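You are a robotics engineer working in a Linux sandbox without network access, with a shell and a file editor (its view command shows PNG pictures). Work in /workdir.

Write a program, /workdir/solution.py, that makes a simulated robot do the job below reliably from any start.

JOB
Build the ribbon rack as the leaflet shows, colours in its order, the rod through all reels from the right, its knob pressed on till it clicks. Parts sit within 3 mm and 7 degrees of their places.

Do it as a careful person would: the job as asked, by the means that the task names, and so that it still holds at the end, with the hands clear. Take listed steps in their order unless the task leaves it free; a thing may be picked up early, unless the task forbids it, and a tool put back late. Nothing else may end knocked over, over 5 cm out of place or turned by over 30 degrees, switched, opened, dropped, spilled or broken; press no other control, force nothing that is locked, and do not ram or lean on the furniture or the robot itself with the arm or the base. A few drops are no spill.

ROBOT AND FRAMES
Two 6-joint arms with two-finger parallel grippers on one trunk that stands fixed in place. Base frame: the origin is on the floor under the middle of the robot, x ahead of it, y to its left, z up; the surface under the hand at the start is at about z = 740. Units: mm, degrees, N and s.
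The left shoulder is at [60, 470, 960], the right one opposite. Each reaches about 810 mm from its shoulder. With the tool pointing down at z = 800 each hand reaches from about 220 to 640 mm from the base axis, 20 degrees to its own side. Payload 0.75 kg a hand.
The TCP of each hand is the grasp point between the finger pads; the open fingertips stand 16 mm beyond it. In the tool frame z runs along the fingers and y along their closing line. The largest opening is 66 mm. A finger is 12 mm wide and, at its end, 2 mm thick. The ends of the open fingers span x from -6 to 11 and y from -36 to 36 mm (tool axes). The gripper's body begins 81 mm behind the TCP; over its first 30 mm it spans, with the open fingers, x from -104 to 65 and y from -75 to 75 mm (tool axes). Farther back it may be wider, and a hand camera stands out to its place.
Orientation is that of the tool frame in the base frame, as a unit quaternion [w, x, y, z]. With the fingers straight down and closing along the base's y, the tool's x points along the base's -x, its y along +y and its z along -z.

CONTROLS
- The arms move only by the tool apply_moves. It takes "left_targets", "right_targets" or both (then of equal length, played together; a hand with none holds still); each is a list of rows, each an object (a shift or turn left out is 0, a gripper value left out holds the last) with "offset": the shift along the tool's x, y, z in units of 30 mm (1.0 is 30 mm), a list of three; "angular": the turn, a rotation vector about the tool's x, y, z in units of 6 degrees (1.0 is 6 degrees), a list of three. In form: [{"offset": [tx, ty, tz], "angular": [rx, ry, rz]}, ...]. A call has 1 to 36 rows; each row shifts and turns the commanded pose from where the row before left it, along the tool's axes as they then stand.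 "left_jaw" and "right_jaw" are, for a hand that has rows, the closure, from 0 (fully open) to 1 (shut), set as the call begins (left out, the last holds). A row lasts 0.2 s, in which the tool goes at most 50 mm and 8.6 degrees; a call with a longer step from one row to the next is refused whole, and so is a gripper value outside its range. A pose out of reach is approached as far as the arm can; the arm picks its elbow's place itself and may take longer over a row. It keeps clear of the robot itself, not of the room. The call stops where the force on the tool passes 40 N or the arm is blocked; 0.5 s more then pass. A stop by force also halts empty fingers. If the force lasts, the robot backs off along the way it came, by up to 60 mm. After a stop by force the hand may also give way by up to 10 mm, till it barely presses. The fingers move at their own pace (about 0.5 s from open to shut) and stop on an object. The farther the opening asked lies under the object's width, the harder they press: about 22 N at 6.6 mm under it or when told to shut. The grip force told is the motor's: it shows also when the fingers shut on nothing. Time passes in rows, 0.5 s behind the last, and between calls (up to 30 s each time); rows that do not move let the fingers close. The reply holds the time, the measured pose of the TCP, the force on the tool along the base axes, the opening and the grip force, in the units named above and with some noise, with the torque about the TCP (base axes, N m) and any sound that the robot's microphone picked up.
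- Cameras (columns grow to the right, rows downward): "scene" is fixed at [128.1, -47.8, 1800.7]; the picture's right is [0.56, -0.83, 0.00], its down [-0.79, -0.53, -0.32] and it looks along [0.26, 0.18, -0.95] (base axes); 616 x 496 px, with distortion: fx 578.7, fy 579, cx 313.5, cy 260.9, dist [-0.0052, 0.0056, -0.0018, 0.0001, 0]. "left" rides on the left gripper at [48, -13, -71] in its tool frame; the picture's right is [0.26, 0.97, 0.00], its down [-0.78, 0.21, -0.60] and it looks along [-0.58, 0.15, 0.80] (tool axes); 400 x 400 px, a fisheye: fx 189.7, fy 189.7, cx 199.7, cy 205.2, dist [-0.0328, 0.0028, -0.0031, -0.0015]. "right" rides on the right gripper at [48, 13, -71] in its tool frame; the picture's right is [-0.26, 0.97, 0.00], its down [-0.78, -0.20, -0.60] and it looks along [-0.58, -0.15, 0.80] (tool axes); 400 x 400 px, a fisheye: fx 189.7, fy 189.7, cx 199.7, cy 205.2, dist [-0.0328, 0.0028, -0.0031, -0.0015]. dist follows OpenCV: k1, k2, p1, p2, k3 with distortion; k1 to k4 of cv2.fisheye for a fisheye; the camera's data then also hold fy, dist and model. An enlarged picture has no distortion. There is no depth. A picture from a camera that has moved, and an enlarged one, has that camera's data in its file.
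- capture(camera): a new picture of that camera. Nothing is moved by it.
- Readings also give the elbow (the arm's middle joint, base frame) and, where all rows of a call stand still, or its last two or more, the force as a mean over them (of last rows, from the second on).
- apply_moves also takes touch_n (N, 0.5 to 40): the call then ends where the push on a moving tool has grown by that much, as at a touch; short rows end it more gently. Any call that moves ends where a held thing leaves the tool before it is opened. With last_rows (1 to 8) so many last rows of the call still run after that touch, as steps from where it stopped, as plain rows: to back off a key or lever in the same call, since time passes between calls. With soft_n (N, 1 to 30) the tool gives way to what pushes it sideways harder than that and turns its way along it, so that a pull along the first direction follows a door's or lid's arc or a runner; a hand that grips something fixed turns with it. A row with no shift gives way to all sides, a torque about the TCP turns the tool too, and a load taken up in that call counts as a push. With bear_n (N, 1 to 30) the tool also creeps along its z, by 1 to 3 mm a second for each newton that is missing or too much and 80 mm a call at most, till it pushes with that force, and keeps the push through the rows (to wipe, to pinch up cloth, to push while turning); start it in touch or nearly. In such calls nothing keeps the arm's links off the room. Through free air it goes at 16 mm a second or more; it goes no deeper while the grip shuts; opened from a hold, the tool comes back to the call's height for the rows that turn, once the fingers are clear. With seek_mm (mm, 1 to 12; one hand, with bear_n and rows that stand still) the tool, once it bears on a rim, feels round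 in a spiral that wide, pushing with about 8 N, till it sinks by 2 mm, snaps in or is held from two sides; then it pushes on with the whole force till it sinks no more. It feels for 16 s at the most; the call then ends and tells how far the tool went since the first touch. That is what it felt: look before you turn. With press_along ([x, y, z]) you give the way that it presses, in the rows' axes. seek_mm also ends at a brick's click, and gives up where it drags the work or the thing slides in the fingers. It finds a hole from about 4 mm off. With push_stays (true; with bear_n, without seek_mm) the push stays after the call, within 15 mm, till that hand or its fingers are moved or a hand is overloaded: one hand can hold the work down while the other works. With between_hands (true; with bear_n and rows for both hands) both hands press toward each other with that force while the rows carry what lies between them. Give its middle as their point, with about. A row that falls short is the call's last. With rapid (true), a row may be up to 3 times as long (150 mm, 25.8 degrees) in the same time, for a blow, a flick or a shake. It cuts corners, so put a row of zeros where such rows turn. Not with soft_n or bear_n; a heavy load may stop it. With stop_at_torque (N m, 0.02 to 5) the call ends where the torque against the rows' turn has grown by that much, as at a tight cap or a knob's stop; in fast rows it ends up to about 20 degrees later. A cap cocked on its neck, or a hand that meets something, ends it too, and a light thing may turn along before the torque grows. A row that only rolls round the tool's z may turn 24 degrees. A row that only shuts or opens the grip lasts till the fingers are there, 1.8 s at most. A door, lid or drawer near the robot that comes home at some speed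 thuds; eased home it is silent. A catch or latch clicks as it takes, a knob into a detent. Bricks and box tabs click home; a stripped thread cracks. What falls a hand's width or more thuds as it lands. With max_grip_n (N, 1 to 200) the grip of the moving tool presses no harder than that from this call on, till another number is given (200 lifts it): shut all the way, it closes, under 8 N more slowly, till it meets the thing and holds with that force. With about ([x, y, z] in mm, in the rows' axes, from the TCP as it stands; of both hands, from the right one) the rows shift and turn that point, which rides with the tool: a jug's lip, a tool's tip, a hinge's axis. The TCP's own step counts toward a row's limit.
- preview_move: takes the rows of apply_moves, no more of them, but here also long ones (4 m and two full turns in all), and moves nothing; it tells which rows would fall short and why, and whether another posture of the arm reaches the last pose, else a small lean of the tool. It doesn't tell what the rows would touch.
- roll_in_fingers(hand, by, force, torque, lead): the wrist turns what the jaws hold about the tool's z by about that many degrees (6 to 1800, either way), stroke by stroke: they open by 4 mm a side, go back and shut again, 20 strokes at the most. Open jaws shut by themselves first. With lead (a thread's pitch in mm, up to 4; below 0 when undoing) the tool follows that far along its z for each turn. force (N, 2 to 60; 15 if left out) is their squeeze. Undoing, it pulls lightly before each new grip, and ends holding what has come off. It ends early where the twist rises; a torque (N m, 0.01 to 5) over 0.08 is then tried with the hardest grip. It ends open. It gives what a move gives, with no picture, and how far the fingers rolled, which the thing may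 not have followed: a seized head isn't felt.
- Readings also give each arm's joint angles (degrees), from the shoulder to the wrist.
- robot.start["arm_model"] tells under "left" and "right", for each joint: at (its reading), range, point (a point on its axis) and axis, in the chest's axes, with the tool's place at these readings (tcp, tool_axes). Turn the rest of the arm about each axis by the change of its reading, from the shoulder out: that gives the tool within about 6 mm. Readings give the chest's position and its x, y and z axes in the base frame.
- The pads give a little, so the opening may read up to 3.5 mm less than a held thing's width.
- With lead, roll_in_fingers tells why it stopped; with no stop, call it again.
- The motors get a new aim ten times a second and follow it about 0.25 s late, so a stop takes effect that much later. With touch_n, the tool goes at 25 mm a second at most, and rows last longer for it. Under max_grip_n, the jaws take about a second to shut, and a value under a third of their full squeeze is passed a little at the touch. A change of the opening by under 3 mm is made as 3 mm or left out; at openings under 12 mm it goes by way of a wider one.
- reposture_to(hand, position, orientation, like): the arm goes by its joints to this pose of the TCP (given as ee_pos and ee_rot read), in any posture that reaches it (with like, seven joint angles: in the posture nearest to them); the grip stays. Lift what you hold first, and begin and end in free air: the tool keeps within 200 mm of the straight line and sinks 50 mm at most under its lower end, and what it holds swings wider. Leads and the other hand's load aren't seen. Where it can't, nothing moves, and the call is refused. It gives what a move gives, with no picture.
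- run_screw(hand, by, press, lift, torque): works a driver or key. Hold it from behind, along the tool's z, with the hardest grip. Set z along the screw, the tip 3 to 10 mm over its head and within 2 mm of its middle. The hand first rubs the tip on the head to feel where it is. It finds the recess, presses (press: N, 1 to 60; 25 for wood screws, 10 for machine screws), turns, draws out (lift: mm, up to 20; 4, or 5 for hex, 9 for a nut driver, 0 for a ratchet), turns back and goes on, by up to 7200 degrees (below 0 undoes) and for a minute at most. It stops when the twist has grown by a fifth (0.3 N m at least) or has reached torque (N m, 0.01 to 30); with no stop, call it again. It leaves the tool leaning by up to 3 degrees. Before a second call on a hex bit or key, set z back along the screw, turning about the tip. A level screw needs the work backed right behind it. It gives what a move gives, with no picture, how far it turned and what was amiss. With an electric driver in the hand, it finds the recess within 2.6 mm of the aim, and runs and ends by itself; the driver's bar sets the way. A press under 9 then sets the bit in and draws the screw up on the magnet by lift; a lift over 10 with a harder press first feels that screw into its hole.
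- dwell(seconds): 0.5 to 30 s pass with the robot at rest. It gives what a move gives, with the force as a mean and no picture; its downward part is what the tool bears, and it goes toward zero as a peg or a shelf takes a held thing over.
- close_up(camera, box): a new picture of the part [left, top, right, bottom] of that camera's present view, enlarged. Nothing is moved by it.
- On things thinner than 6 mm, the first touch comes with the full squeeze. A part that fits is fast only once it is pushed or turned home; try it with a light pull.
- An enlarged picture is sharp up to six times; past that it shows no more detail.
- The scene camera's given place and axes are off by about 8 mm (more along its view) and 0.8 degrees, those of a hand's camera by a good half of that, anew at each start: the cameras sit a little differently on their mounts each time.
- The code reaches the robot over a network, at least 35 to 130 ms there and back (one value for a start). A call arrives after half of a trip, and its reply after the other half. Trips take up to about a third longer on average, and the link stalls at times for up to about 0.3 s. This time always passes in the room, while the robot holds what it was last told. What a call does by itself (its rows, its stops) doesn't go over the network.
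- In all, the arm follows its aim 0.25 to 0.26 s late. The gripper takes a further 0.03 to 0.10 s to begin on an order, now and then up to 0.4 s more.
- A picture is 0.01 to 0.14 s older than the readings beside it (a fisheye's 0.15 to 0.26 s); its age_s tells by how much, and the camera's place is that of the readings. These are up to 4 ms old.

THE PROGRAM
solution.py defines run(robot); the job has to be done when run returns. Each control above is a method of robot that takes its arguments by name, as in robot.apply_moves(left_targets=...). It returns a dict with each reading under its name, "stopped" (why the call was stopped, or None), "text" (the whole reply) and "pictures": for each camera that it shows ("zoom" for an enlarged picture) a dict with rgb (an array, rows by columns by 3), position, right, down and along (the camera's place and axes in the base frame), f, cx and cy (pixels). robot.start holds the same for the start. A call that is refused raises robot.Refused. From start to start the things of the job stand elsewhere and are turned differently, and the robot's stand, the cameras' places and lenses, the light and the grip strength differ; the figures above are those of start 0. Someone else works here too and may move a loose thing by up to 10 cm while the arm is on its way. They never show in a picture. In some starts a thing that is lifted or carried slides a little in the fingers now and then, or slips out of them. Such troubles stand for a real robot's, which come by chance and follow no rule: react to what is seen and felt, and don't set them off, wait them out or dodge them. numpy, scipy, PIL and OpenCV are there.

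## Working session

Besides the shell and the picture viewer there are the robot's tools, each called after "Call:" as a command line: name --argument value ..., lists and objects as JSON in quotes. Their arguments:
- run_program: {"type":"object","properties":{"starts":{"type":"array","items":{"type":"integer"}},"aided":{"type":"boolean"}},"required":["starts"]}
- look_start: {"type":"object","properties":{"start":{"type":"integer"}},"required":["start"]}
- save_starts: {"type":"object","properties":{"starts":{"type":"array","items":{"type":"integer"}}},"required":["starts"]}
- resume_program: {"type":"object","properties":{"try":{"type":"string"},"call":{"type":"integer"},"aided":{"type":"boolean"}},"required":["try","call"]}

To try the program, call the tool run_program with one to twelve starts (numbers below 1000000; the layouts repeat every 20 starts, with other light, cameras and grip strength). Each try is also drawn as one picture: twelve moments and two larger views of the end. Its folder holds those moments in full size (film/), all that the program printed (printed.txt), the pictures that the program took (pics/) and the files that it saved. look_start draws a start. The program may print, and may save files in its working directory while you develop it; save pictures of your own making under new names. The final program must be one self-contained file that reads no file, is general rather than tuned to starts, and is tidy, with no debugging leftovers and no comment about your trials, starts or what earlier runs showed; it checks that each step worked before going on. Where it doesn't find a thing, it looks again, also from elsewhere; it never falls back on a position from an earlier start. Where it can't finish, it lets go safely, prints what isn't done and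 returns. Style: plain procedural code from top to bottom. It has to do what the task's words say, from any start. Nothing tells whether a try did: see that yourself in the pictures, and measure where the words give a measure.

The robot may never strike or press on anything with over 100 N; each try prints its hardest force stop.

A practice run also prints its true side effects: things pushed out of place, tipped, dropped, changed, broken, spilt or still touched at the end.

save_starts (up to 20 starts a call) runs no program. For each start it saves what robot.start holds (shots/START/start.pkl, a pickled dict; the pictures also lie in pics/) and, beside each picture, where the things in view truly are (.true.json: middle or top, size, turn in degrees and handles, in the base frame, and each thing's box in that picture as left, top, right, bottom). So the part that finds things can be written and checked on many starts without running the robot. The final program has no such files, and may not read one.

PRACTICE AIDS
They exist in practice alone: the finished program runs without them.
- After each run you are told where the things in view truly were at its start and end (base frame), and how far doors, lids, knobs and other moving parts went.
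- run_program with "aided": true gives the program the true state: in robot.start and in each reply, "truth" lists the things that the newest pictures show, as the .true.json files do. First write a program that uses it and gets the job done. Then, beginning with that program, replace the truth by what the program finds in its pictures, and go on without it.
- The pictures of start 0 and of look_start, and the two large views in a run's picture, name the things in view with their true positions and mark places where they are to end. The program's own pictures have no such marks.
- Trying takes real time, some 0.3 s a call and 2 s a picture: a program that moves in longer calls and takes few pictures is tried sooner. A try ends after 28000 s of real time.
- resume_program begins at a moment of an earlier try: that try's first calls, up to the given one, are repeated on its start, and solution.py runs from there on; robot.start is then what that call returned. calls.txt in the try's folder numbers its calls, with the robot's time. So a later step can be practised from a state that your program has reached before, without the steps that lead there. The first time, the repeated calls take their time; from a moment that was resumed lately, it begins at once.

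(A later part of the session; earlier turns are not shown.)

Call:
run_program --starts '[220,221,223,224,225,226,228,229,230,231,242,247]'

```text
start 220: the program ran to its end; ended at 901 s after 464 calls; force stops 0; side effects: none; picture: runs/034_start220/film.png
truly, at the start (base frame, mm): ribbon rack base middle [445.0, 25.0, 752.0], turned 164.0 degrees; rack end middle [430.0, 492.0, 784.0], turned -81.0 degrees; rack divider middle [436.0, 453.0, 783.0], turned -81.0 degrees; rack divider middle [443.0, 413.0, 783.0], turned -81.0 degrees; rack divider middle [449.0, 374.0, 783.0], turned -81.0 degrees; rack divider middle [455.0, 334.0, 783.0], turned -81.0 degrees; rack end middle [461.0, 295.0, 784.0], turned -81.0 degrees; red satin reel middle [292.0, 263.0, 778.0], turned 82.0 degrees; yellow satin reel middle [314.0, 424.0, 778.0], turned 82.0 degrees; green satin reel middle [285.0, 210.0, 778.0], turned 83.0 degrees; blue satin reel middle [307.0, 370.0, 778.0], turned 82.0 degrees; purple satin reel middle [300.0, 317.0, 778.0], turned 82.0 degrees; reel rod middle [370.0, -266.0, 760.0], turned 29.0 degrees; guide bar middle [454.0, -126.0, 746.0], turned 173.0 degrees; rod knob middle [291.0, 123.0, 750.0], turned 3.0 degrees; reel cradle middle [300.0, 317.0, 747.0], turned -98.0 degrees
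truly, at the end (base frame, mm): ribbon rack base middle [428.0, 48.0, 752.0], turned -101.0 degrees; rack end middle [443.0, 126.0, 786.0], turned -101.0 degrees; rack divider middle [428.0, 1.0, 785.0], turned 79.0 degrees; rack divider middle [435.0, 31.0, 785.0], turned -101.0 degrees; rack divider middle [441.0, 61.0, 785.0], turned -101.0 degrees; rack divider middle [447.0, 91.0, 785.0], turned -101.0 degrees; rack end middle [412.0, -30.0, 786.0], turned -101.0 degrees; red satin reel middle [450.0, 106.0, 789.0], turned -11.0 degrees; yellow satin reel middle [444.0, 77.0, 789.0], turned -11.0 degrees; green satin reel middle [438.0, 47.0, 789.0], turned -11.0 degrees; blue satin reel middle [432.0, 16.0, 789.0], turned -11.0 degrees; purple satin reel middle [426.0, -14.0, 789.0], turned -11.0 degrees; reel rod middle [438.0, 44.0, 792.0], turned -12.0 degrees; guide bar middle [397.0, 55.0, 818.0], turned -101.0 degrees; rod knob middle [457.0, 139.0, 792.0], turned 169.0 degrees; reel cradle middle [300.0, 317.0, 747.0], turned -97.0 degrees
[194] Trouble while setting in the divider 3: stopped in row 5 (left hand): the held thing left the tool; the commanded pose is now the 
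[195] Trouble while setting in the divider 3: the divider 3 has slipped out of the fingers
[464] The rack is built.
calls 464 cpu 188 rss 368

start 221: the program ran to its end; ended at 667 s after 390 calls; force stops 0; side effects: none; picture: runs/034_start221/film.png
truly, at the start (base frame, mm): ribbon rack base middle [331.0, -23.0, 752.0], turned 168.0 degrees; rack end middle [518.0, 297.0, 784.0], turned -109.0 degrees; rack divider middle [505.0, 259.0, 783.0], turned -109.0 degrees; rack divider middle [491.0, 221.0, 783.0], turned -109.0 degrees; rack divider middle [478.0, 184.0, 783.0], turned -109.0 degrees; rack divider middle [465.0, 146.0, 783.0], turned -109.0 degrees; rack end middle [452.0, 108.0, 784.0], turned -109.0 degrees; red satin reel middle [297.0, 277.0, 778.0], turned 100.0 degrees; yellow satin reel middle [269.0, 437.0, 778.0], turned 100.0 degrees; green satin reel middle [307.0, 224.0, 778.0], turned 100.0 degrees; blue satin reel middle [279.0, 384.0, 778.0], turned 100.0 degrees; purple satin reel middle [288.0, 331.0, 778.0], turned 100.0 degrees; reel rod middle [371.0, -322.0, 760.0], turned -20.0 degrees; guide bar middle [332.0, -263.0, 762.0], turned -109.0 degrees; rod knob middle [306.0, 129.0, 750.0], turned -157.0 degrees; slotted stand middle [485.0, 202.0, 750.0], turned -109.0 degrees
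truly, at the end (base frame, mm): ribbon rack base middle [328.0, -22.0, 752.0], turned -104.0 degrees; rack end middle [347.0, 56.0, 786.0], turned -104.0 degrees; rack divider middle [327.0, -69.0, 785.0], turned -104.0 degrees; rack divider middle [334.0, -39.0, 785.0], turned -104.0 degrees; rack divider middle [341.0, -9.0, 785.0], turned -104.0 degrees; rack divider middle [349.0, 21.0, 785.0], turned -104.0 degrees; rack end middle [309.0, -99.0, 786.0], turned -104.0 degrees; red satin reel middle [352.0, 35.0, 789.0], turned -14.0 degrees; yellow satin reel middle [345.0, 7.0, 789.0], turned -14.0 degrees; green satin reel middle [338.0, -23.0, 789.0], turned -14.0 degrees; blue satin reel middle [331.0, -53.0, 789.0], turned 166.0 degrees; purple satin reel middle [323.0, -83.0, 789.0], turned 166.0 degrees; reel rod middle [337.0, -26.0, 792.0], turned -16.0 degrees; guide bar middle [296.0, -16.0, 818.0], turned 76.0 degrees; rod knob middle [360.0, 68.0, 792.0], turned -14.0 degrees; reel cradle middle [288.0, 331.0, 747.0], turned -80.0 degrees
[390] The rack is built.
calls 390 cpu 92 rss 350

start 223: the program ran to its end; ended at 717 s after 455 calls; force stops 0; side effects: none; picture: runs/034_start223/film.png
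truly, at the start (base frame, mm): ribbon rack base middle [501.0, 16.0, 752.0], turned -12.0 degrees; rack end middle [477.0, 382.0, 784.0], turned -73.0 degrees; rack divider middle [489.0, 344.0, 783.0], turned -73.0 degrees; rack divider middle [500.0, 306.0, 783.0], turned -73.0 degrees; rack divider middle [512.0, 267.0, 783.0], turned -73.0 degrees; rack divider middle [523.0, 229.0, 783.0], turned -73.0 degrees; rack end middle [535.0, 191.0, 784.0], turned -73.0 degrees; red satin reel middle [316.0, 304.0, 778.0], turned 89.0 degrees; yellow satin reel middle [318.0, 466.0, 778.0], turned 89.0 degrees; green satin reel middle [315.0, 250.0, 778.0], turned 89.0 degrees; blue satin reel middle [317.0, 412.0, 778.0], turned 89.0 degrees; purple satin reel middle [316.0, 358.0, 778.0], turned 89.0 degrees; reel rod middle [328.0, -239.0, 760.0], turned -7.0 degrees; guide bar middle [443.0, -246.0, 746.0], turned -74.0 degrees; rod knob middle [259.0, 106.0, 750.0], turned 84.0 degrees; slotted stand middle [506.0, 287.0, 750.0], turned -73.0 degrees
truly, at the end (base frame, mm): ribbon rack base middle [448.0, 34.0, 752.0], turned -96.0 degrees; rack end middle [455.0, 114.0, 786.0], turned -96.0 degrees; rack divider middle [452.0, -13.0, 785.0], turned -96.0 degrees; rack divider middle [456.0, 18.0, 785.0], turned -96.0 degrees; rack divider middle [459.0, 49.0, 785.0], turned -96.0 degrees; rack divider middle [462.0, 80.0, 785.0], turned -96.0 degrees; rack end middle [439.0, -45.0, 786.0], turned -96.0 degrees; red satin reel middle [463.0, 96.0, 789.0], turned 174.0 degrees; yellow satin reel middle [460.0, 66.0, 789.0], turned 174.0 degrees; green satin reel middle [457.0, 33.0, 789.0], turned 174.0 degrees; blue satin reel middle [454.0, 3.0, 789.0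], turned 174.0 degrees; purple satin reel middle [450.0, -29.0, 789.0], turned 174.0 degrees; reel rod middle [456.0, 31.0, 792.0], turned -6.0 degrees; guide bar middle [415.0, 36.0, 818.0], turned -96.0 degrees; rod knob middle [466.0, 128.0, 792.0], turned -6.0 degrees; reel cradle middle [318.0, 358.0, 747.0], turned -91.0 degrees
[415] Trouble while laying the bar: the bar does not lie in its place
[455] The rack is built.
calls 455 cpu 106 rss 352

start 224: the program ran to its end; ended at 619 s after 360 calls; force stops 0; side effects: none; picture: runs/034_start224/film.png
truly, at the start (base frame, mm): ribbon rack base middle [498.0, -14.0, 752.0], turned -107.0 degrees; rack end middle [591.0, 424.0, 784.0], turned -109.0 degrees; rack divider middle [578.0, 386.0, 783.0], turned -109.0 degrees; rack divider middle [565.0, 348.0, 783.0], turned -109.0 degrees; rack divider middle [552.0, 310.0, 783.0], turned -109.0 degrees; rack divider middle [539.0, 272.0, 783.0], turned -109.0 degrees; rack end middle [526.0, 235.0, 784.0], turned -109.0 degrees; red satin reel middle [338.0, 257.0, 778.0], turned 72.0 degrees; yellow satin reel middle [389.0, 411.0, 778.0], turned 71.0 degrees; green satin reel middle [321.0, 206.0, 778.0], turned 72.0 degrees; blue satin reel middle [372.0, 359.0, 778.0], turned 71.0 degrees; purple satin reel middle [355.0, 308.0, 778.0], turned 72.0 degrees; reel rod middle [387.0, -273.0, 760.0], turned 3.0 degrees; guide bar middle [486.0, -315.0, 746.0], turned 104.0 degrees; rod knob middle [370.0, 9.0, 750.0], turned -137.0 degrees; rod rest middle [358.0, -288.0, 751.0], turned -86.0 degrees
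truly, at the end (base frame, mm): ribbon rack base middle [468.0, 24.0, 752.0], turned -96.0 degrees; rack end middle [476.0, 103.0, 786.0], turned -96.0 degrees; rack divider middle [473.0, -24.0, 785.0], turned -96.0 degrees; rack divider middle [476.0, 7.0, 785.0], turned -96.0 degrees; rack divider middle [480.0, 38.0, 785.0], turned -96.0 degrees; rack divider middle [483.0, 68.0, 785.0], turned -96.0 degrees; rack end middle [459.0, -56.0, 786.0], turned -96.0 degrees; red satin reel middle [485.0, 83.0, 789.0], turned -6.0 degrees; yellow satin reel middle [482.0, 54.0, 789.0], turned -6.0 degrees; green satin reel middle [478.0, 23.0, 789.0], turned -6.0 degrees; blue satin reel middle [475.0, -7.0, 789.0], turned -6.0 degrees; purple satin reel middle [472.0, -38.0, 789.0], turned -6.0 degrees; reel rod middle [478.0, 21.0, 792.0], turned -7.0 degrees; guide bar middle [436.0, 26.0, 818.0], turned -96.0 degrees; rod knob middle [488.0, 118.0, 792.0], turned -6.0 degrees; reel cradle middle [356.0, 308.0, 747.0], turned -109.0 degrees
[360] The rack is built.
calls 360 cpu 94 rss 347

start 225: the program ran to its end; ended at 718 s after 419 calls; force stops 0; side effects: none; picture: runs/034_start225/film.png
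truly, at the start (base frame, mm): ribbon rack base middle [449.0, -22.0, 752.0], turned 100.0 degrees; rack end middle [542.0, 344.0, 784.0], turned -81.0 degrees; rack divider middle [549.0, 305.0, 783.0], turned -81.0 degrees; rack divider middle [555.0, 265.0, 783.0], turned -81.0 degrees; rack divider middle [561.0, 226.0, 783.0], turned -81.0 degrees; rack divider middle [568.0, 186.0, 783.0], turned -81.0 degrees; rack end middle [574.0, 147.0, 784.0], turned -81.0 degrees; red satin reel middle [382.0, 274.0, 778.0], turned 75.0 degrees; yellow satin reel middle [423.0, 431.0, 778.0], turned 75.0 degrees; green satin reel middle [368.0, 222.0, 778.0], turned 76.0 degrees; blue satin reel middle [409.0, 378.0, 778.0], turned 75.0 degrees; purple satin reel middle [396.0, 326.0, 778.0], turned 75.0 degrees; reel rod middle [444.0, -322.0, 760.0], turned -1.0 degrees; guide bar middle [384.0, -335.0, 762.0], turned -90.0 degrees; rod knob middle [303.0, 102.0, 750.0], turned 42.0 degrees; reel cradle middle [396.0, 326.0, 747.0], turned -105.0 degrees
truly, at the end (base frame, mm): ribbon rack base middle [404.0, -19.0, 752.0], turned -105.0 degrees; rack end middle [425.0, 58.0, 786.0], turned -105.0 degrees; rack divider middle [402.0, -66.0, 785.0], turned -105.0 degrees; rack divider middle [410.0, -37.0, 785.0], turned -105.0 degrees; rack divider middle [418.0, -7.0, 785.0], turned -105.0 degrees; rack divider middle [426.0, 23.0, 785.0], turned -105.0 degrees; rack end middle [383.0, -97.0, 786.0], turned -105.0 degrees; red satin reel middle [430.0, 37.0, 789.0], turned -15.0 degrees; yellow satin reel middle [422.0, 9.0, 789.0], turned -15.0 degrees; green satin reel middle [414.0, -21.0, 789.0], turned -15.0 degrees; blue satin reel middle [406.0,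 -51.0, 789.0], turned -15.0 degrees; purple satin reel middle [398.0, -81.0, 789.0], turned -15.0 degrees; reel rod middle [413.0, -24.0, 792.0], turned -16.0 degrees; guide bar middle [374.0, -10.0, 818.0], turned 75.0 degrees; rod knob middle [439.0, 70.0, 792.0], turned 165.0 degrees; reel cradle middle [396.0, 326.0, 747.0], turned -105.0 degrees
[59] Trouble while laying the base: stopped in row 14 (right hand): the held thing left the tool; the commanded pose is now the measure
[61] Trouble while laying the base: the base has slipped out of the fingers
[419] The rack is built.
calls 419 cpu 119 rss 358

start 226: the program ran to its end; ended at 866 s after 505 calls; force stops 0; side effects: none; picture: runs/034_start226/film.png
truly, at the start (base frame, mm): ribbon rack base middle [453.0, -69.0, 752.0], turned 70.0 degrees; rack end middle [486.0, 320.0, 784.0], turned -84.0 degrees; rack divider middle [491.0, 280.0, 783.0], turned -84.0 degrees; rack divider middle [495.0, 241.0, 783.0], turned -84.0 degrees; rack divider middle [499.0, 201.0, 783.0], turned -84.0 degrees; rack divider middle [504.0, 161.0, 783.0], turned -84.0 degrees; rack end middle [508.0, 121.0, 784.0], turned -84.0 degrees; red satin reel middle [229.0, 98.0, 778.0], turned 90.0 degrees; yellow satin reel middle [229.0, 260.0, 778.0], turned 90.0 degrees; green satin reel middle [229.0, 44.0, 778.0], turned 90.0 degrees; blue satin reel middle [229.0, 206.0, 778.0], turned 90.0 degrees; purple satin reel middle [229.0, 152.0, 778.0], turned 90.0 degrees; reel rod middle [325.0, -342.0, 760.0], turned -8.0 degrees; guide bar middle [285.0, -191.0, 746.0], turned -103.0 degrees; rod knob middle [299.0, -3.0, 750.0], turned -119.0 degrees; reel cradle middle [229.0, 152.0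, 747.0], turned -90.0 degrees
truly, at the end (base frame, mm): ribbon rack base middle [368.0, -18.0, 752.0], turned -101.0 degrees; rack end middle [384.0, 60.0, 786.0], turned -101.0 degrees; rack divider middle [369.0, -66.0, 785.0], turned -101.0 degrees; rack divider middle [375.0, -35.0, 785.0], turned -101.0 degrees; rack divider middle [381.0, -5.0, 785.0], turned -102.0 degrees; rack divider middle [388.0, 25.0, 785.0], turned -101.0 degrees; rack end middle [353.0, -96.0, 786.0], turned -101.0 degrees; red satin reel middle [390.0, 39.0, 789.0], turned -12.0 degrees; yellow satin reel middle [385.0, 11.0, 789.0], turned 168.0 degrees; green satin reel middle [378.0, -19.0, 789.0], turned -12.0 degrees; blue satin reel middle [372.0, -50.0, 789.0], turned -12.0 degrees; purple satin reel middle [366.0, -79.0, 789.0], turned -12.0 degrees; reel rod middle [378.0, -22.0, 792.0], turned 36.0 degrees; guide bar middle [337.0, -12.0, 818.0], turned -102.0 degrees; rod knob middle [398.0, 73.0, 792.0], turned -12.0 degrees; rod rest middle [294.0, -351.0, 751.0], turned -97.0 degrees
[86] Trouble while laying the base: stopped in row 27 (right hand): the held thing left the tool; the commanded pose is now the measure
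[88] Trouble while laying the base: the base has slipped out of the fingers
[245] Trouble while setting in the reel 1: stopped in row 3 (left hand): the held thing left the tool; the commanded pose is now the mea
[246] Trouble while setting in the reel 1: the reel 1 has slipped out of the fingers
[505] The rack is built.
calls 505 cpu 127 rss 362

start 228: the program ran to its end; ended at 719 s after 424 calls; force stops 0; side effects: none; picture: runs/034_start228/film.png
truly, at the start (base frame, mm): ribbon rack base middle [482.0, -3.0, 752.0], turned -77.0 degrees; rack end middle [455.0, 400.0, 784.0], turned -93.0 degrees; rack divider middle [453.0, 360.0, 783.0], turned -93.0 degrees; rack divider middle [451.0, 320.0, 783.0], turned -93.0 degrees; rack divider middle [448.0, 280.0, 783.0], turned -93.0 degrees; rack divider middle [446.0, 240.0, 783.0], turned -93.0 degrees; rack end middle [444.0, 200.0, 784.0], turned -93.0 degrees; red satin reel middle [301.0, 101.0, 778.0], turned 96.0 degrees; yellow satin reel middle [286.0, 262.0, 778.0], turned 95.0 degrees; green satin reel middle [306.0, 47.0, 778.0], turned 96.0 degrees; blue satin reel middle [291.0, 208.0, 778.0], turned 95.0 degrees; purple satin reel middle [296.0, 155.0, 778.0], turned 95.0 degrees; reel rod middle [395.0, -376.0, 760.0], turned -16.0 degrees; guide bar middle [438.0, -203.0, 746.0], turned 152.0 degrees; rod knob middle [224.0, -87.0, 750.0], turned 75.0 degrees; reel cradle middle [296.0, 155.0, 747.0], turned -85.0 degrees
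truly, at the end (base frame, mm): ribbon rack base middle [458.0, 27.0, 752.0], turned -98.0 degrees; rack end middle [469.0, 106.0, 786.0], turned -98.0 degrees; rack divider middle [461.0, -21.0, 785.0], turned -98.0 degrees; rack divider middle [465.0, 10.0, 785.0], turned -98.0 degrees; rack divider middle [470.0, 41.0, 785.0], turned -98.0 degrees; rack divider middle [474.0, 71.0, 785.0], turned -98.0 degrees; rack end middle [446.0, -52.0, 786.0], turned -98.0 degrees; red satin reel middle [477.0, 86.0, 789.0], turned 172.0 degrees; yellow satin reel middle [472.0, 57.0, 789.0], turned -8.0 degrees; green satin reel middle [468.0, 27.0, 789.0], turned -8.0 degrees; blue satin reel middle [463.0, -5.0, 789.0], turned -8.0 degrees; purple satin reel middle [459.0, -35.0, 789.0], turned 172.0 degrees; reel rod middle [468.0, 23.0, 792.0], turned -9.0 degrees; guide bar middle [426.0, 32.0, 818.0], turned 82.0 degrees; rod knob middle [482.0, 119.0, 792.0], turned -8.0 degrees; rod rest middle [362.0, -381.0, 751.0], turned -105.0 degrees
[270] Trouble while threading the rod: the rod is not where it was
[424] The rack is built.
calls 424 cpu 128 rss 350

start 229: the program ran to its end; ended at 667 s after 360 calls; force stops 0; side effects: none; picture: runs/034_start229/film.png
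truly, at the start (base frame, mm): ribbon rack base middle [420.0, -39.0, 752.0], turned 121.0 degrees; rack end middle [585.0, 368.0, 784.0], turned -97.0 degrees; rack divider middle [580.0, 328.0, 783.0], turned -97.0 degrees; rack divider middle [575.0, 289.0, 783.0], turned -97.0 degrees; rack divider middle [570.0, 249.0, 783.0], turned -97.0 degrees; rack divider middle [565.0, 209.0, 783.0], turned -97.0 degrees; rack end middle [560.0, 170.0, 784.0], turned -97.0 degrees; red satin reel middle [330.0, 240.0, 778.0], turned 83.0 degrees; yellow satin reel middle [350.0, 401.0, 778.0], turned 83.0 degrees; green satin reel middle [323.0, 186.0, 778.0], turned 83.0 degrees; blue satin reel middle [343.0, 347.0, 778.0], turned 83.0 degrees; purple satin reel middle [336.0, 294.0, 778.0], turned 83.0 degrees; reel rod middle [444.0, -340.0, 760.0], turned -28.0 degrees; guide bar middle [384.0, -325.0, 762.0], turned -117.0 degrees; rod knob middle [459.0, 107.0, 750.0], turned 82.0 degrees; reel cradle middle [336.0, 294.0, 747.0], turned -97.0 degrees
truly, at the end (base frame, mm): ribbon rack base middle [379.0, -15.0, 752.0], turned -106.0 degrees; rack end middle [401.0, 60.0, 786.0], turned -106.0 degrees; rack divider middle [376.0, -63.0, 785.0], turned -106.0 degrees; rack divider middle [385.0, -33.0, 785.0], turned -106.0 degrees; rack divider middle [393.0, -3.0, 785.0], turned -106.0 degrees; rack divider middle [402.0, 26.0, 785.0], turned -106.0 degrees; rack end middle [357.0, -92.0, 786.0], turned -106.0 degrees; red satin reel middle [406.0, 40.0, 789.0], turned -16.0 degrees; yellow satin reel middle [397.0, 11.0, 789.0], turned 163.0 degrees; green satin reel middle [389.0, -18.0, 789.0], turned 163.0 degrees; blue satin reel middle [380.0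, -47.0, 789.0], turned -16.0 degrees; purple satin reel middle [371.0, -77.0, 789.0], turned -16.0 degrees; reel rod middle [388.0, -19.0, 792.0], turned -57.0 degrees; guide bar middle [348.0, -7.0, 818.0], turned -106.0 degrees; rod knob middle [416.0, 74.0, 792.0], turned -17.0 degrees; rod rest middle [411.0, -338.0, 751.0], turned -117.0 degrees
[360] The rack is built.
calls 360 cpu 103 rss 350

start 230: the program ran to its end; ended at 736 s after 422 calls; force stops 0; side effects: none; picture: runs/034_start230/film.png
truly, at the start (base frame, mm): ribbon rack base middle [488.0, 31.0, 752.0], turned -134.0 degrees; rack end middle [553.0, 404.0, 784.0], turned -104.0 degrees; rack divider middle [544.0, 365.0, 783.0], turned -104.0 degrees; rack divider middle [534.0, 326.0, 783.0], turned -104.0 degrees; rack divider middle [525.0, 288.0, 783.0], turned -104.0 degrees; rack divider middle [515.0, 249.0, 783.0], turned -104.0 degrees; rack end middle [506.0, 210.0, 784.0], turned -104.0 degrees; red satin reel middle [316.0, 278.0, 778.0], turned 70.0 degrees; yellow satin reel middle [371.0, 431.0, 778.0], turned 70.0 degrees; green satin reel middle [297.0, 228.0, 778.0], turned 70.0 degrees; blue satin reel middle [353.0, 380.0, 778.0], turned 70.0 degrees; purple satin reel middle [334.0, 329.0, 778.0], turned 70.0 degrees; reel rod middle [366.0, -294.0, 760.0], turned -35.0 degrees; guide bar middle [491.0, -221.0, 746.0], turned -92.0 degrees; rod knob middle [326.0, 23.0, 750.0], turned -117.0 degrees; rod rest middle [334.0, -288.0, 751.0], turned -124.0 degrees
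truly, at the end (base frame, mm): ribbon rack base middle [446.0, 28.0, 752.0], turned -103.0 degrees; rack end middle [465.0, 105.0, 786.0], turned -103.0 degrees; rack divider middle [446.0, -20.0, 785.0], turned -103.0 degrees; rack divider middle [453.0, 10.0, 785.0], turned -103.0 degrees; rack divider middle [460.0, 40.0, 785.0], turned -103.0 degrees; rack divider middle [467.0, 71.0, 785.0], turned -103.0 degrees; rack end middle [429.0, -50.0, 786.0], turned -103.0 degrees; red satin reel middle [471.0, 85.0, 789.0], turned 167.0 degrees; yellow satin reel middle [464.0, 56.0, 789.0], turned 170.0 degrees; green satin reel middle [457.0, 26.0, 789.0], turned 168.0 degrees; blue satin reel middle [450.0, -4.0, 789.0], turned -13.0 degrees; purple satin reel middle [443.0, -34.0, 789.0], turned -13.0 degrees; reel rod middle [457.0, 24.0, 792.0], turned 167.0 degrees; guide bar middle [415.0, 35.0, 818.0], turned 77.0 degrees; rod knob middle [479.0, 118.0, 792.0], turned -13.0 degrees; reel cradle middle [335.0, 329.0, 747.0], turned -110.0 degrees
[87] Trouble while setting in the end 0: stopped in row 5 (left hand): the held thing left the tool; the commanded pose is now the meas
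[88] Trouble while setting in the end 0: the end 0 has slipped out of the fingers
[422] The rack is built.
calls 422 cpu 143 rss 345

start 231: the program ran to its end; ended at 832 s after 532 calls; force stops 0; side effects: none; picture: runs/034_start231/film.png
truly, at the start (base frame, mm): ribbon rack base middle [451.0, -273.0, 752.0], turned -86.0 degrees; rack end middle [480.0, 217.0, 784.0], turned -105.0 degrees; rack divider middle [469.0, 178.0, 783.0], turned -105.0 degrees; rack divider middle [459.0, 139.0, 783.0], turned -105.0 degrees; rack divider middle [449.0, 100.0, 783.0], turned -105.0 degrees; rack divider middle [439.0, 62.0, 783.0], turned -105.0 degrees; rack end middle [429.0, 23.0, 784.0], turned -105.0 degrees; red satin reel middle [252.0, 140.0, 778.0], turned 80.0 degrees; yellow satin reel middle [281.0, 300.0, 778.0], turned 79.0 degrees; green satin reel middle [242.0, 87.0, 778.0], turned 80.0 degrees; blue satin reel middle [271.0, 247.0, 778.0], turned 79.0 degrees; purple satin reel middle [262.0, 193.0, 778.0], turned 80.0 degrees; reel rod middle [276.0, -394.0, 760.0], turned -7.0 degrees; guide bar middle [312.0, -140.0, 746.0], turned -104.0 degrees; rod knob middle [236.0, -95.0, 750.0], turned 141.0 degrees; slotted stand middle [454.0, 120.0, 750.0], turned -105.0 degrees
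truly, at the end (base frame, mm): ribbon rack base middle [366.0, -61.0, 752.0], turned -114.0 degrees; rack end middle [400.0, 12.0, 786.0], turned -115.0 degrees; rack divider middle [356.0, -108.0, 785.0], turned -114.0 degrees; rack divider middle [370.0, -79.0, 785.0], turned -115.0 degrees; rack divider middle [382.0, -51.0, 785.0], turned -114.0 degrees; rack divider middle [395.0, -23.0, 785.0], turned -114.0 degrees; rack end middle [333.0, -134.0, 786.0], turned -114.0 degrees; red satin reel middle [401.0, -10.0, 789.0], turned -24.0 degrees; yellow satin reel middle [389.0, -36.0, 789.0], turned -24.0 degrees; green satin reel middle [376.0, -64.0, 789.0], turned -24.0 degrees; blue satin reel middle [364.0, -92.0, 789.0], turned -24.0 degrees; purple satin reel middle [351.0, -120.0, 789.0], turned -24.0 degrees; reel rod middle [375.0, -67.0, 792.0], turned -25.0 degrees; guide bar middle [337.0, -47.0, 818.0], turned -114.0 degrees; rod knob middle [415.0, 21.0, 792.0], turned -24.0 degrees; rod rest middle [245.0, -404.0, 751.0], turned -96.0 degrees
[329] Trouble while threading the rod: the rod does not find the first hole
[381] Trouble while threading the rod: the rod does not find the first hole
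[443] Trouble while pressing the knob on: the knob is not where it was
[532] The rack is built.
calls 532 cpu 126 rss 349

start 242: the program ran to its end; ended at 622 s after 369 calls; force stops 0; side effects: none; picture: runs/034_start242/film.png
truly, at the start (base frame, mm): ribbon rack base middle [387.0, -14.0, 752.0], turned 71.0 degrees; rack end middle [444.0, 373.0, 784.0], turned -91.0 degrees; rack divider middle [443.0, 333.0, 783.0], turned -91.0 degrees; rack divider middle [442.0, 293.0, 783.0], turned -91.0 degrees; rack divider middle [441.0, 253.0, 783.0], turned -91.0 degrees; rack divider middle [440.0, 213.0, 783.0], turned -91.0 degrees; rack end middle [439.0, 173.0, 784.0], turned -91.0 degrees; red satin reel middle [259.0, 262.0, 778.0], turned 89.0 degrees; yellow satin reel middle [263.0, 424.0, 778.0], turned 88.0 degrees; green satin reel middle [258.0, 208.0, 778.0], turned 89.0 degrees; blue satin reel middle [262.0, 370.0, 778.0], turned 88.0 degrees; purple satin reel middle [260.0, 316.0, 778.0], turned 89.0 degrees; reel rod middle [280.0, -262.0, 760.0], turned 25.0 degrees; guide bar middle [437.0, -217.0, 746.0], turned 155.0 degrees; rod knob middle [355.0, 243.0, 750.0], turned -52.0 degrees; slotted stand middle [442.0, 273.0, 750.0], turned -91.0 degrees
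truly, at the end (base frame, mm): ribbon rack base middle [386.0, -8.0, 752.0], turned -104.0 degrees; rack end middle [405.0, 69.0, 786.0], turned -104.0 degrees; rack divider middle [385.0, -55.0, 785.0], turned -104.0 degrees; rack divider middle [392.0, -26.0, 785.0], turned -104.0 degrees; rack divider middle [400.0, 4.0, 785.0], turned -104.0 degrees; rack divider middle [407.0, 34.0, 785.0], turned -104.0 degrees; rack end middle [367.0, -85.0, 786.0], turned -104.0 degrees; red satin reel middle [411.0, 49.0, 789.0], turned -14.0 degrees; yellow satin reel middle [404.0, 20.0, 789.0], turned 166.0 degrees; green satin reel middle [397.0, -10.0, 789.0], turned -14.0 degrees; blue satin reel middle [390.0, -39.0, 789.0], turned 167.0 degrees; purple satin reel middle [382.0, -71.0, 789.0], turned -14.0 degrees; reel rod middle [396.0, -12.0, 792.0], turned -8.0 degrees; guide bar middle [355.0, 0.0, 818.0], turned 76.0 degrees; rod knob middle [419.0, 82.0, 792.0], turned 166.0 degrees; reel cradle middle [259.0, 316.0, 747.0], turned -91.0 degrees
[369] The rack is built.
calls 369 cpu 95 rss 351

start 247: the program ran to its end; ended at 666 s after 387 calls; force stops 0; side effects: none; picture: runs/034_start247/film.png
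truly, at the start (base frame, mm): ribbon rack base middle [457.0, -72.0, 752.0], turned 11.0 degrees; rack end middle [512.0, 250.0, 784.0], turned -103.0 degrees; rack divider middle [503.0, 211.0, 783.0], turned -103.0 degrees; rack divider middle [494.0, 172.0, 783.0], turned -103.0 degrees; rack divider middle [486.0, 133.0, 783.0], turned -103.0 degrees; rack divider middle [477.0, 94.0, 783.0], turned -103.0 degrees; rack end middle [468.0, 55.0, 784.0], turned -103.0 degrees; red satin reel middle [302.0, 169.0, 778.0], turned 67.0 degrees; yellow satin reel middle [365.0, 318.0, 778.0], turned 67.0 degrees; green satin reel middle [280.0, 120.0, 778.0], turned 67.0 degrees; blue satin reel middle [344.0, 269.0, 778.0], turned 67.0 degrees; purple satin reel middle [323.0, 219.0, 778.0], turned 67.0 degrees; reel rod middle [325.0, -283.0, 760.0], turned -4.0 degrees; guide bar middle [420.0, -332.0, 746.0], turned 79.0 degrees; rod knob middle [267.0, -8.0, 750.0], turned 108.0 degrees; reel cradle middle [323.0, 219.0, 747.0], turned -113.0 degrees
truly, at the end (base frame, mm): ribbon rack base middle [316.0, -46.0, 752.0], turned -98.0 degrees; rack end middle [327.0, 32.0, 786.0], turned -98.0 degrees; rack divider middle [320.0, -92.0, 785.0], turned -98.0 degrees; rack divider middle [324.0, -62.0, 785.0], turned -98.0 degrees; rack divider middle [328.0, -32.0, 785.0], turned -98.0 degrees; rack divider middle [332.0, -1.0, 785.0], turned -98.0 degrees; rack end middle [305.0, -123.0, 786.0], turned -98.0 degrees; red satin reel middle [335.0, 12.0, 789.0], turned -8.0 degrees; yellow satin reel middle [331.0, -16.0, 789.0], turned -8.0 degrees; green satin reel middle [327.0, -46.0, 789.0], turned -8.0 degrees; blue satin reel middle [322.0, -77.0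, 789.0], turned 173.0 degrees; purple satin reel middle [318.0, -107.0, 789.0], turned 173.0 degrees; reel rod middle [327.0, -48.0, 792.0], turned -2.0 degrees; guide bar middle [284.0, -41.0, 818.0], turned 82.0 degrees; rod knob middle [340.0, 48.0, 792.0], turned -8.0 degrees; rod rest middle [293.0, -295.0, 751.0], turned -94.0 degrees
[387] The rack is built.
calls 387 cpu 97 rss 349
```

```bash
cd /workdir/dev; cat <<'EOF' | python3 judge.py
220 428 48 443 126 412 -30 450 106 444 77 438 47 432 16 426 -14 397 55 457 139 438 44
221 328 -22 347 56 309 -99 352 35 345 7 338 -23 331 -53 323 -83 296 -16 360 68 337 -26
223 448 34 455 114 439 -45 463 96 460 66 457 33 454 3 450 -29 415 36 466 128 456 31
224 468 24 476 103 459 -56 485 83 482 54 478 23 475 -7 472 -38 436 26 488 118 478 21
225 404 -19 425 58 383 -97 430 37 422 9 414 -21 406 -51 398 -81 374 -10 439 70 413 -24
226 368 -18 384 60 353 -96 390 39 385 11 378 -19 372 -50 366 -79 337 -12 398 73 378 -22
228 458 27 469 106 446 -52 477 86 472 57 468 27 463 -5 459 -35 426 32 482 119 468 23
229 379 -15 401 60 357 -92 406 40 397 11 389 -18 380 -47 371 -77 348 -7 416 74 388 -19
230 446 28 465 105 429 -50 471 85 464 56 457 26 450 -4 443 -34 415 35 479 118 457 24
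231 366 -61 400 12 333 -134 401 -10 389 -36 376 -64 364 -92 351 -120 337 -47 415 21 375 -67
242 386 -8 405 69 367 -85 411 49 404 20 397 -10 390 -39 382 -71 355 0 419 82 396 -12
247 316 -46 327 32 305 -123 335 12 331 -16 327 -46 322 -77 318 -107 284 -41 340 48 327 -48
EOF
cat judge.py; wc -l src/*.py ../solution.py
```

```text
220 max 1.0 red 0.8,0.3 yel -0.6,0.0 grn -1.0,0.0 blu -0.4,0.2 pur -0.8,0.1 bar -0.8,0.2 knob 0.3,0.7 rod 0.5,0.6
221 max 1.9 red 0.9,-0.3 yel -1.2,-0.4 grn -1.4,-0.0 blu -1.6,0.3 pur -1.6,-0.3 bar 1.8,-0.5 knob 0.2,-0.4 rod 0.2,-0.3
223 max 2.4 red -1.2,-1.3 yel -2.0,-1.3 grn 0.1,-0.9 blu -0.8,-0.9 pur 0.5,-1.7 bar 1.3,-1.0 knob -0.1,-1.5 rod 0.7,-1.7
224 max 1.7 red 1.5,0.6 yel -0.3,0.7 grn -0.1,0.0 blu -0.9,0.3 pur -0.8,0.6 bar 1.4,-0.0 knob -0.4,-0.1 rod 0.4,0.3
225 max 1.2 red 1.1,0.4 yel -0.7,0.1 grn -0.7,0.2 blu -0.6,0.3 pur -0.6,0.4 bar -0.8,0.7 knob 0.1,0.5 rod 1.0,-0.0
226 max 1.9 red 1.8,0.5 yel -0.8,1.0 grn -1.0,0.0 blu -0.4,0.2 pur -1.8,-0.1 bar 0.2,0.4 knob 0.1,1.7 rod 0.5,0.6
228 max 1.4 red 0.9,0.3 yel -0.7,-0.5 grn -1.4,-0.1 blu -0.1,-0.4 pur -0.8,-0.1 bar -0.3,-0.4 knob 0.7,0.5 rod 1.0,0.5
229 max 1.8 red 1.7,0.6 yel 1.0,0.1 grn 0.1,0.4 blu -0.5,-0.1 pur -0.2,-0.4 bar 0.9,-0.0 knob -0.6,0.8 rod -0.2,-0.2
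230 max 1.8 red 0.8,1.5 yel -0.3,1.2 grn -0.5,1.2 blu -0.7,1.1 pur -0.9,1.1 bar 0.2,0.2 knob 0.1,1.8 rod -0.1,1.6
231 max 2.3 red 1.0,0.5 yel -1.3,0.5 grn -1.4,0.3 blu -2.0,1.1 pur -2.1,1.0 bar -0.6,-0.2 knob 0.2,0.3 rod 0.2,0.7
242 max 2.3 red 0.7,0.6 yel -0.5,0.8 grn -0.7,1.2 blu -1.9,1.3 pur 0.1,1.2 bar -0.3,-0.0 knob -0.1,0.5 rod -0.0,0.7
247 max 2.0 red 1.9,0.7 yel -0.8,0.6 grn -1.5,0.9 blu -1.2,0.3 pur -1.9,0.6 bar -0.5,-0.4 knob -1.2,0.6 rod -1.1,1.2
"""stdin: start  base x y  end0 x y  end1 x y | red yellow green blue purple | bar knob [rod] (x y each)"""
import sys,numpy as np
goal=dict(red=(-62,10),yel=(-31,10),grn=(0,10),blu=(31,10),pur=(62,10),bar=(0,-32),knob=(-95.2,10),rod=(1.5,10))
for l in sys.stdin:
    v=l.replace('|',' ').split()
    if not v: continue
    p=np.array(v[1:],float).reshape(-1,2); b=p[0]; ex=p[2]-p[1]; ex/=np.linalg.norm(ex); R=np.array([ex,[-ex[1],ex[0]]])
    off={n:R@(q-b)-goal[n] for n,q in zip(goal,p[3:])}
    print(v[0],'max %.1f'%max(np.linalg.norm(o) for o in off.values()),' '.join('%s %.1f,%.1f'%(n,*o) for n,o in off.items()))
   204 src/belief.py
   190 src/debug.py
   427 src/find.py
   175 src/fit.py
   136 src/geo.py
   234 src/grip.py
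   180 src/handle.py
    83 src/main.py
   222 src/move.py
   178 src/parts.py
    89 src/room.py
   110 src/shape.py
   144 src/site.py
   382 src/steps.py
    23 src/truth.py
    38 src/x10.py
    75 src/x3.py
    71 src/x4.py
    16 src/x5.py
    23 src/x6.py
    24 src/x7.py
    13 src/x8.py
    12 src/x9.py
    67 src/x_collect.py
    57 src/x_collect2.py
    26 src/x_head.py
  2754 ../solution.py
  5953 total
```

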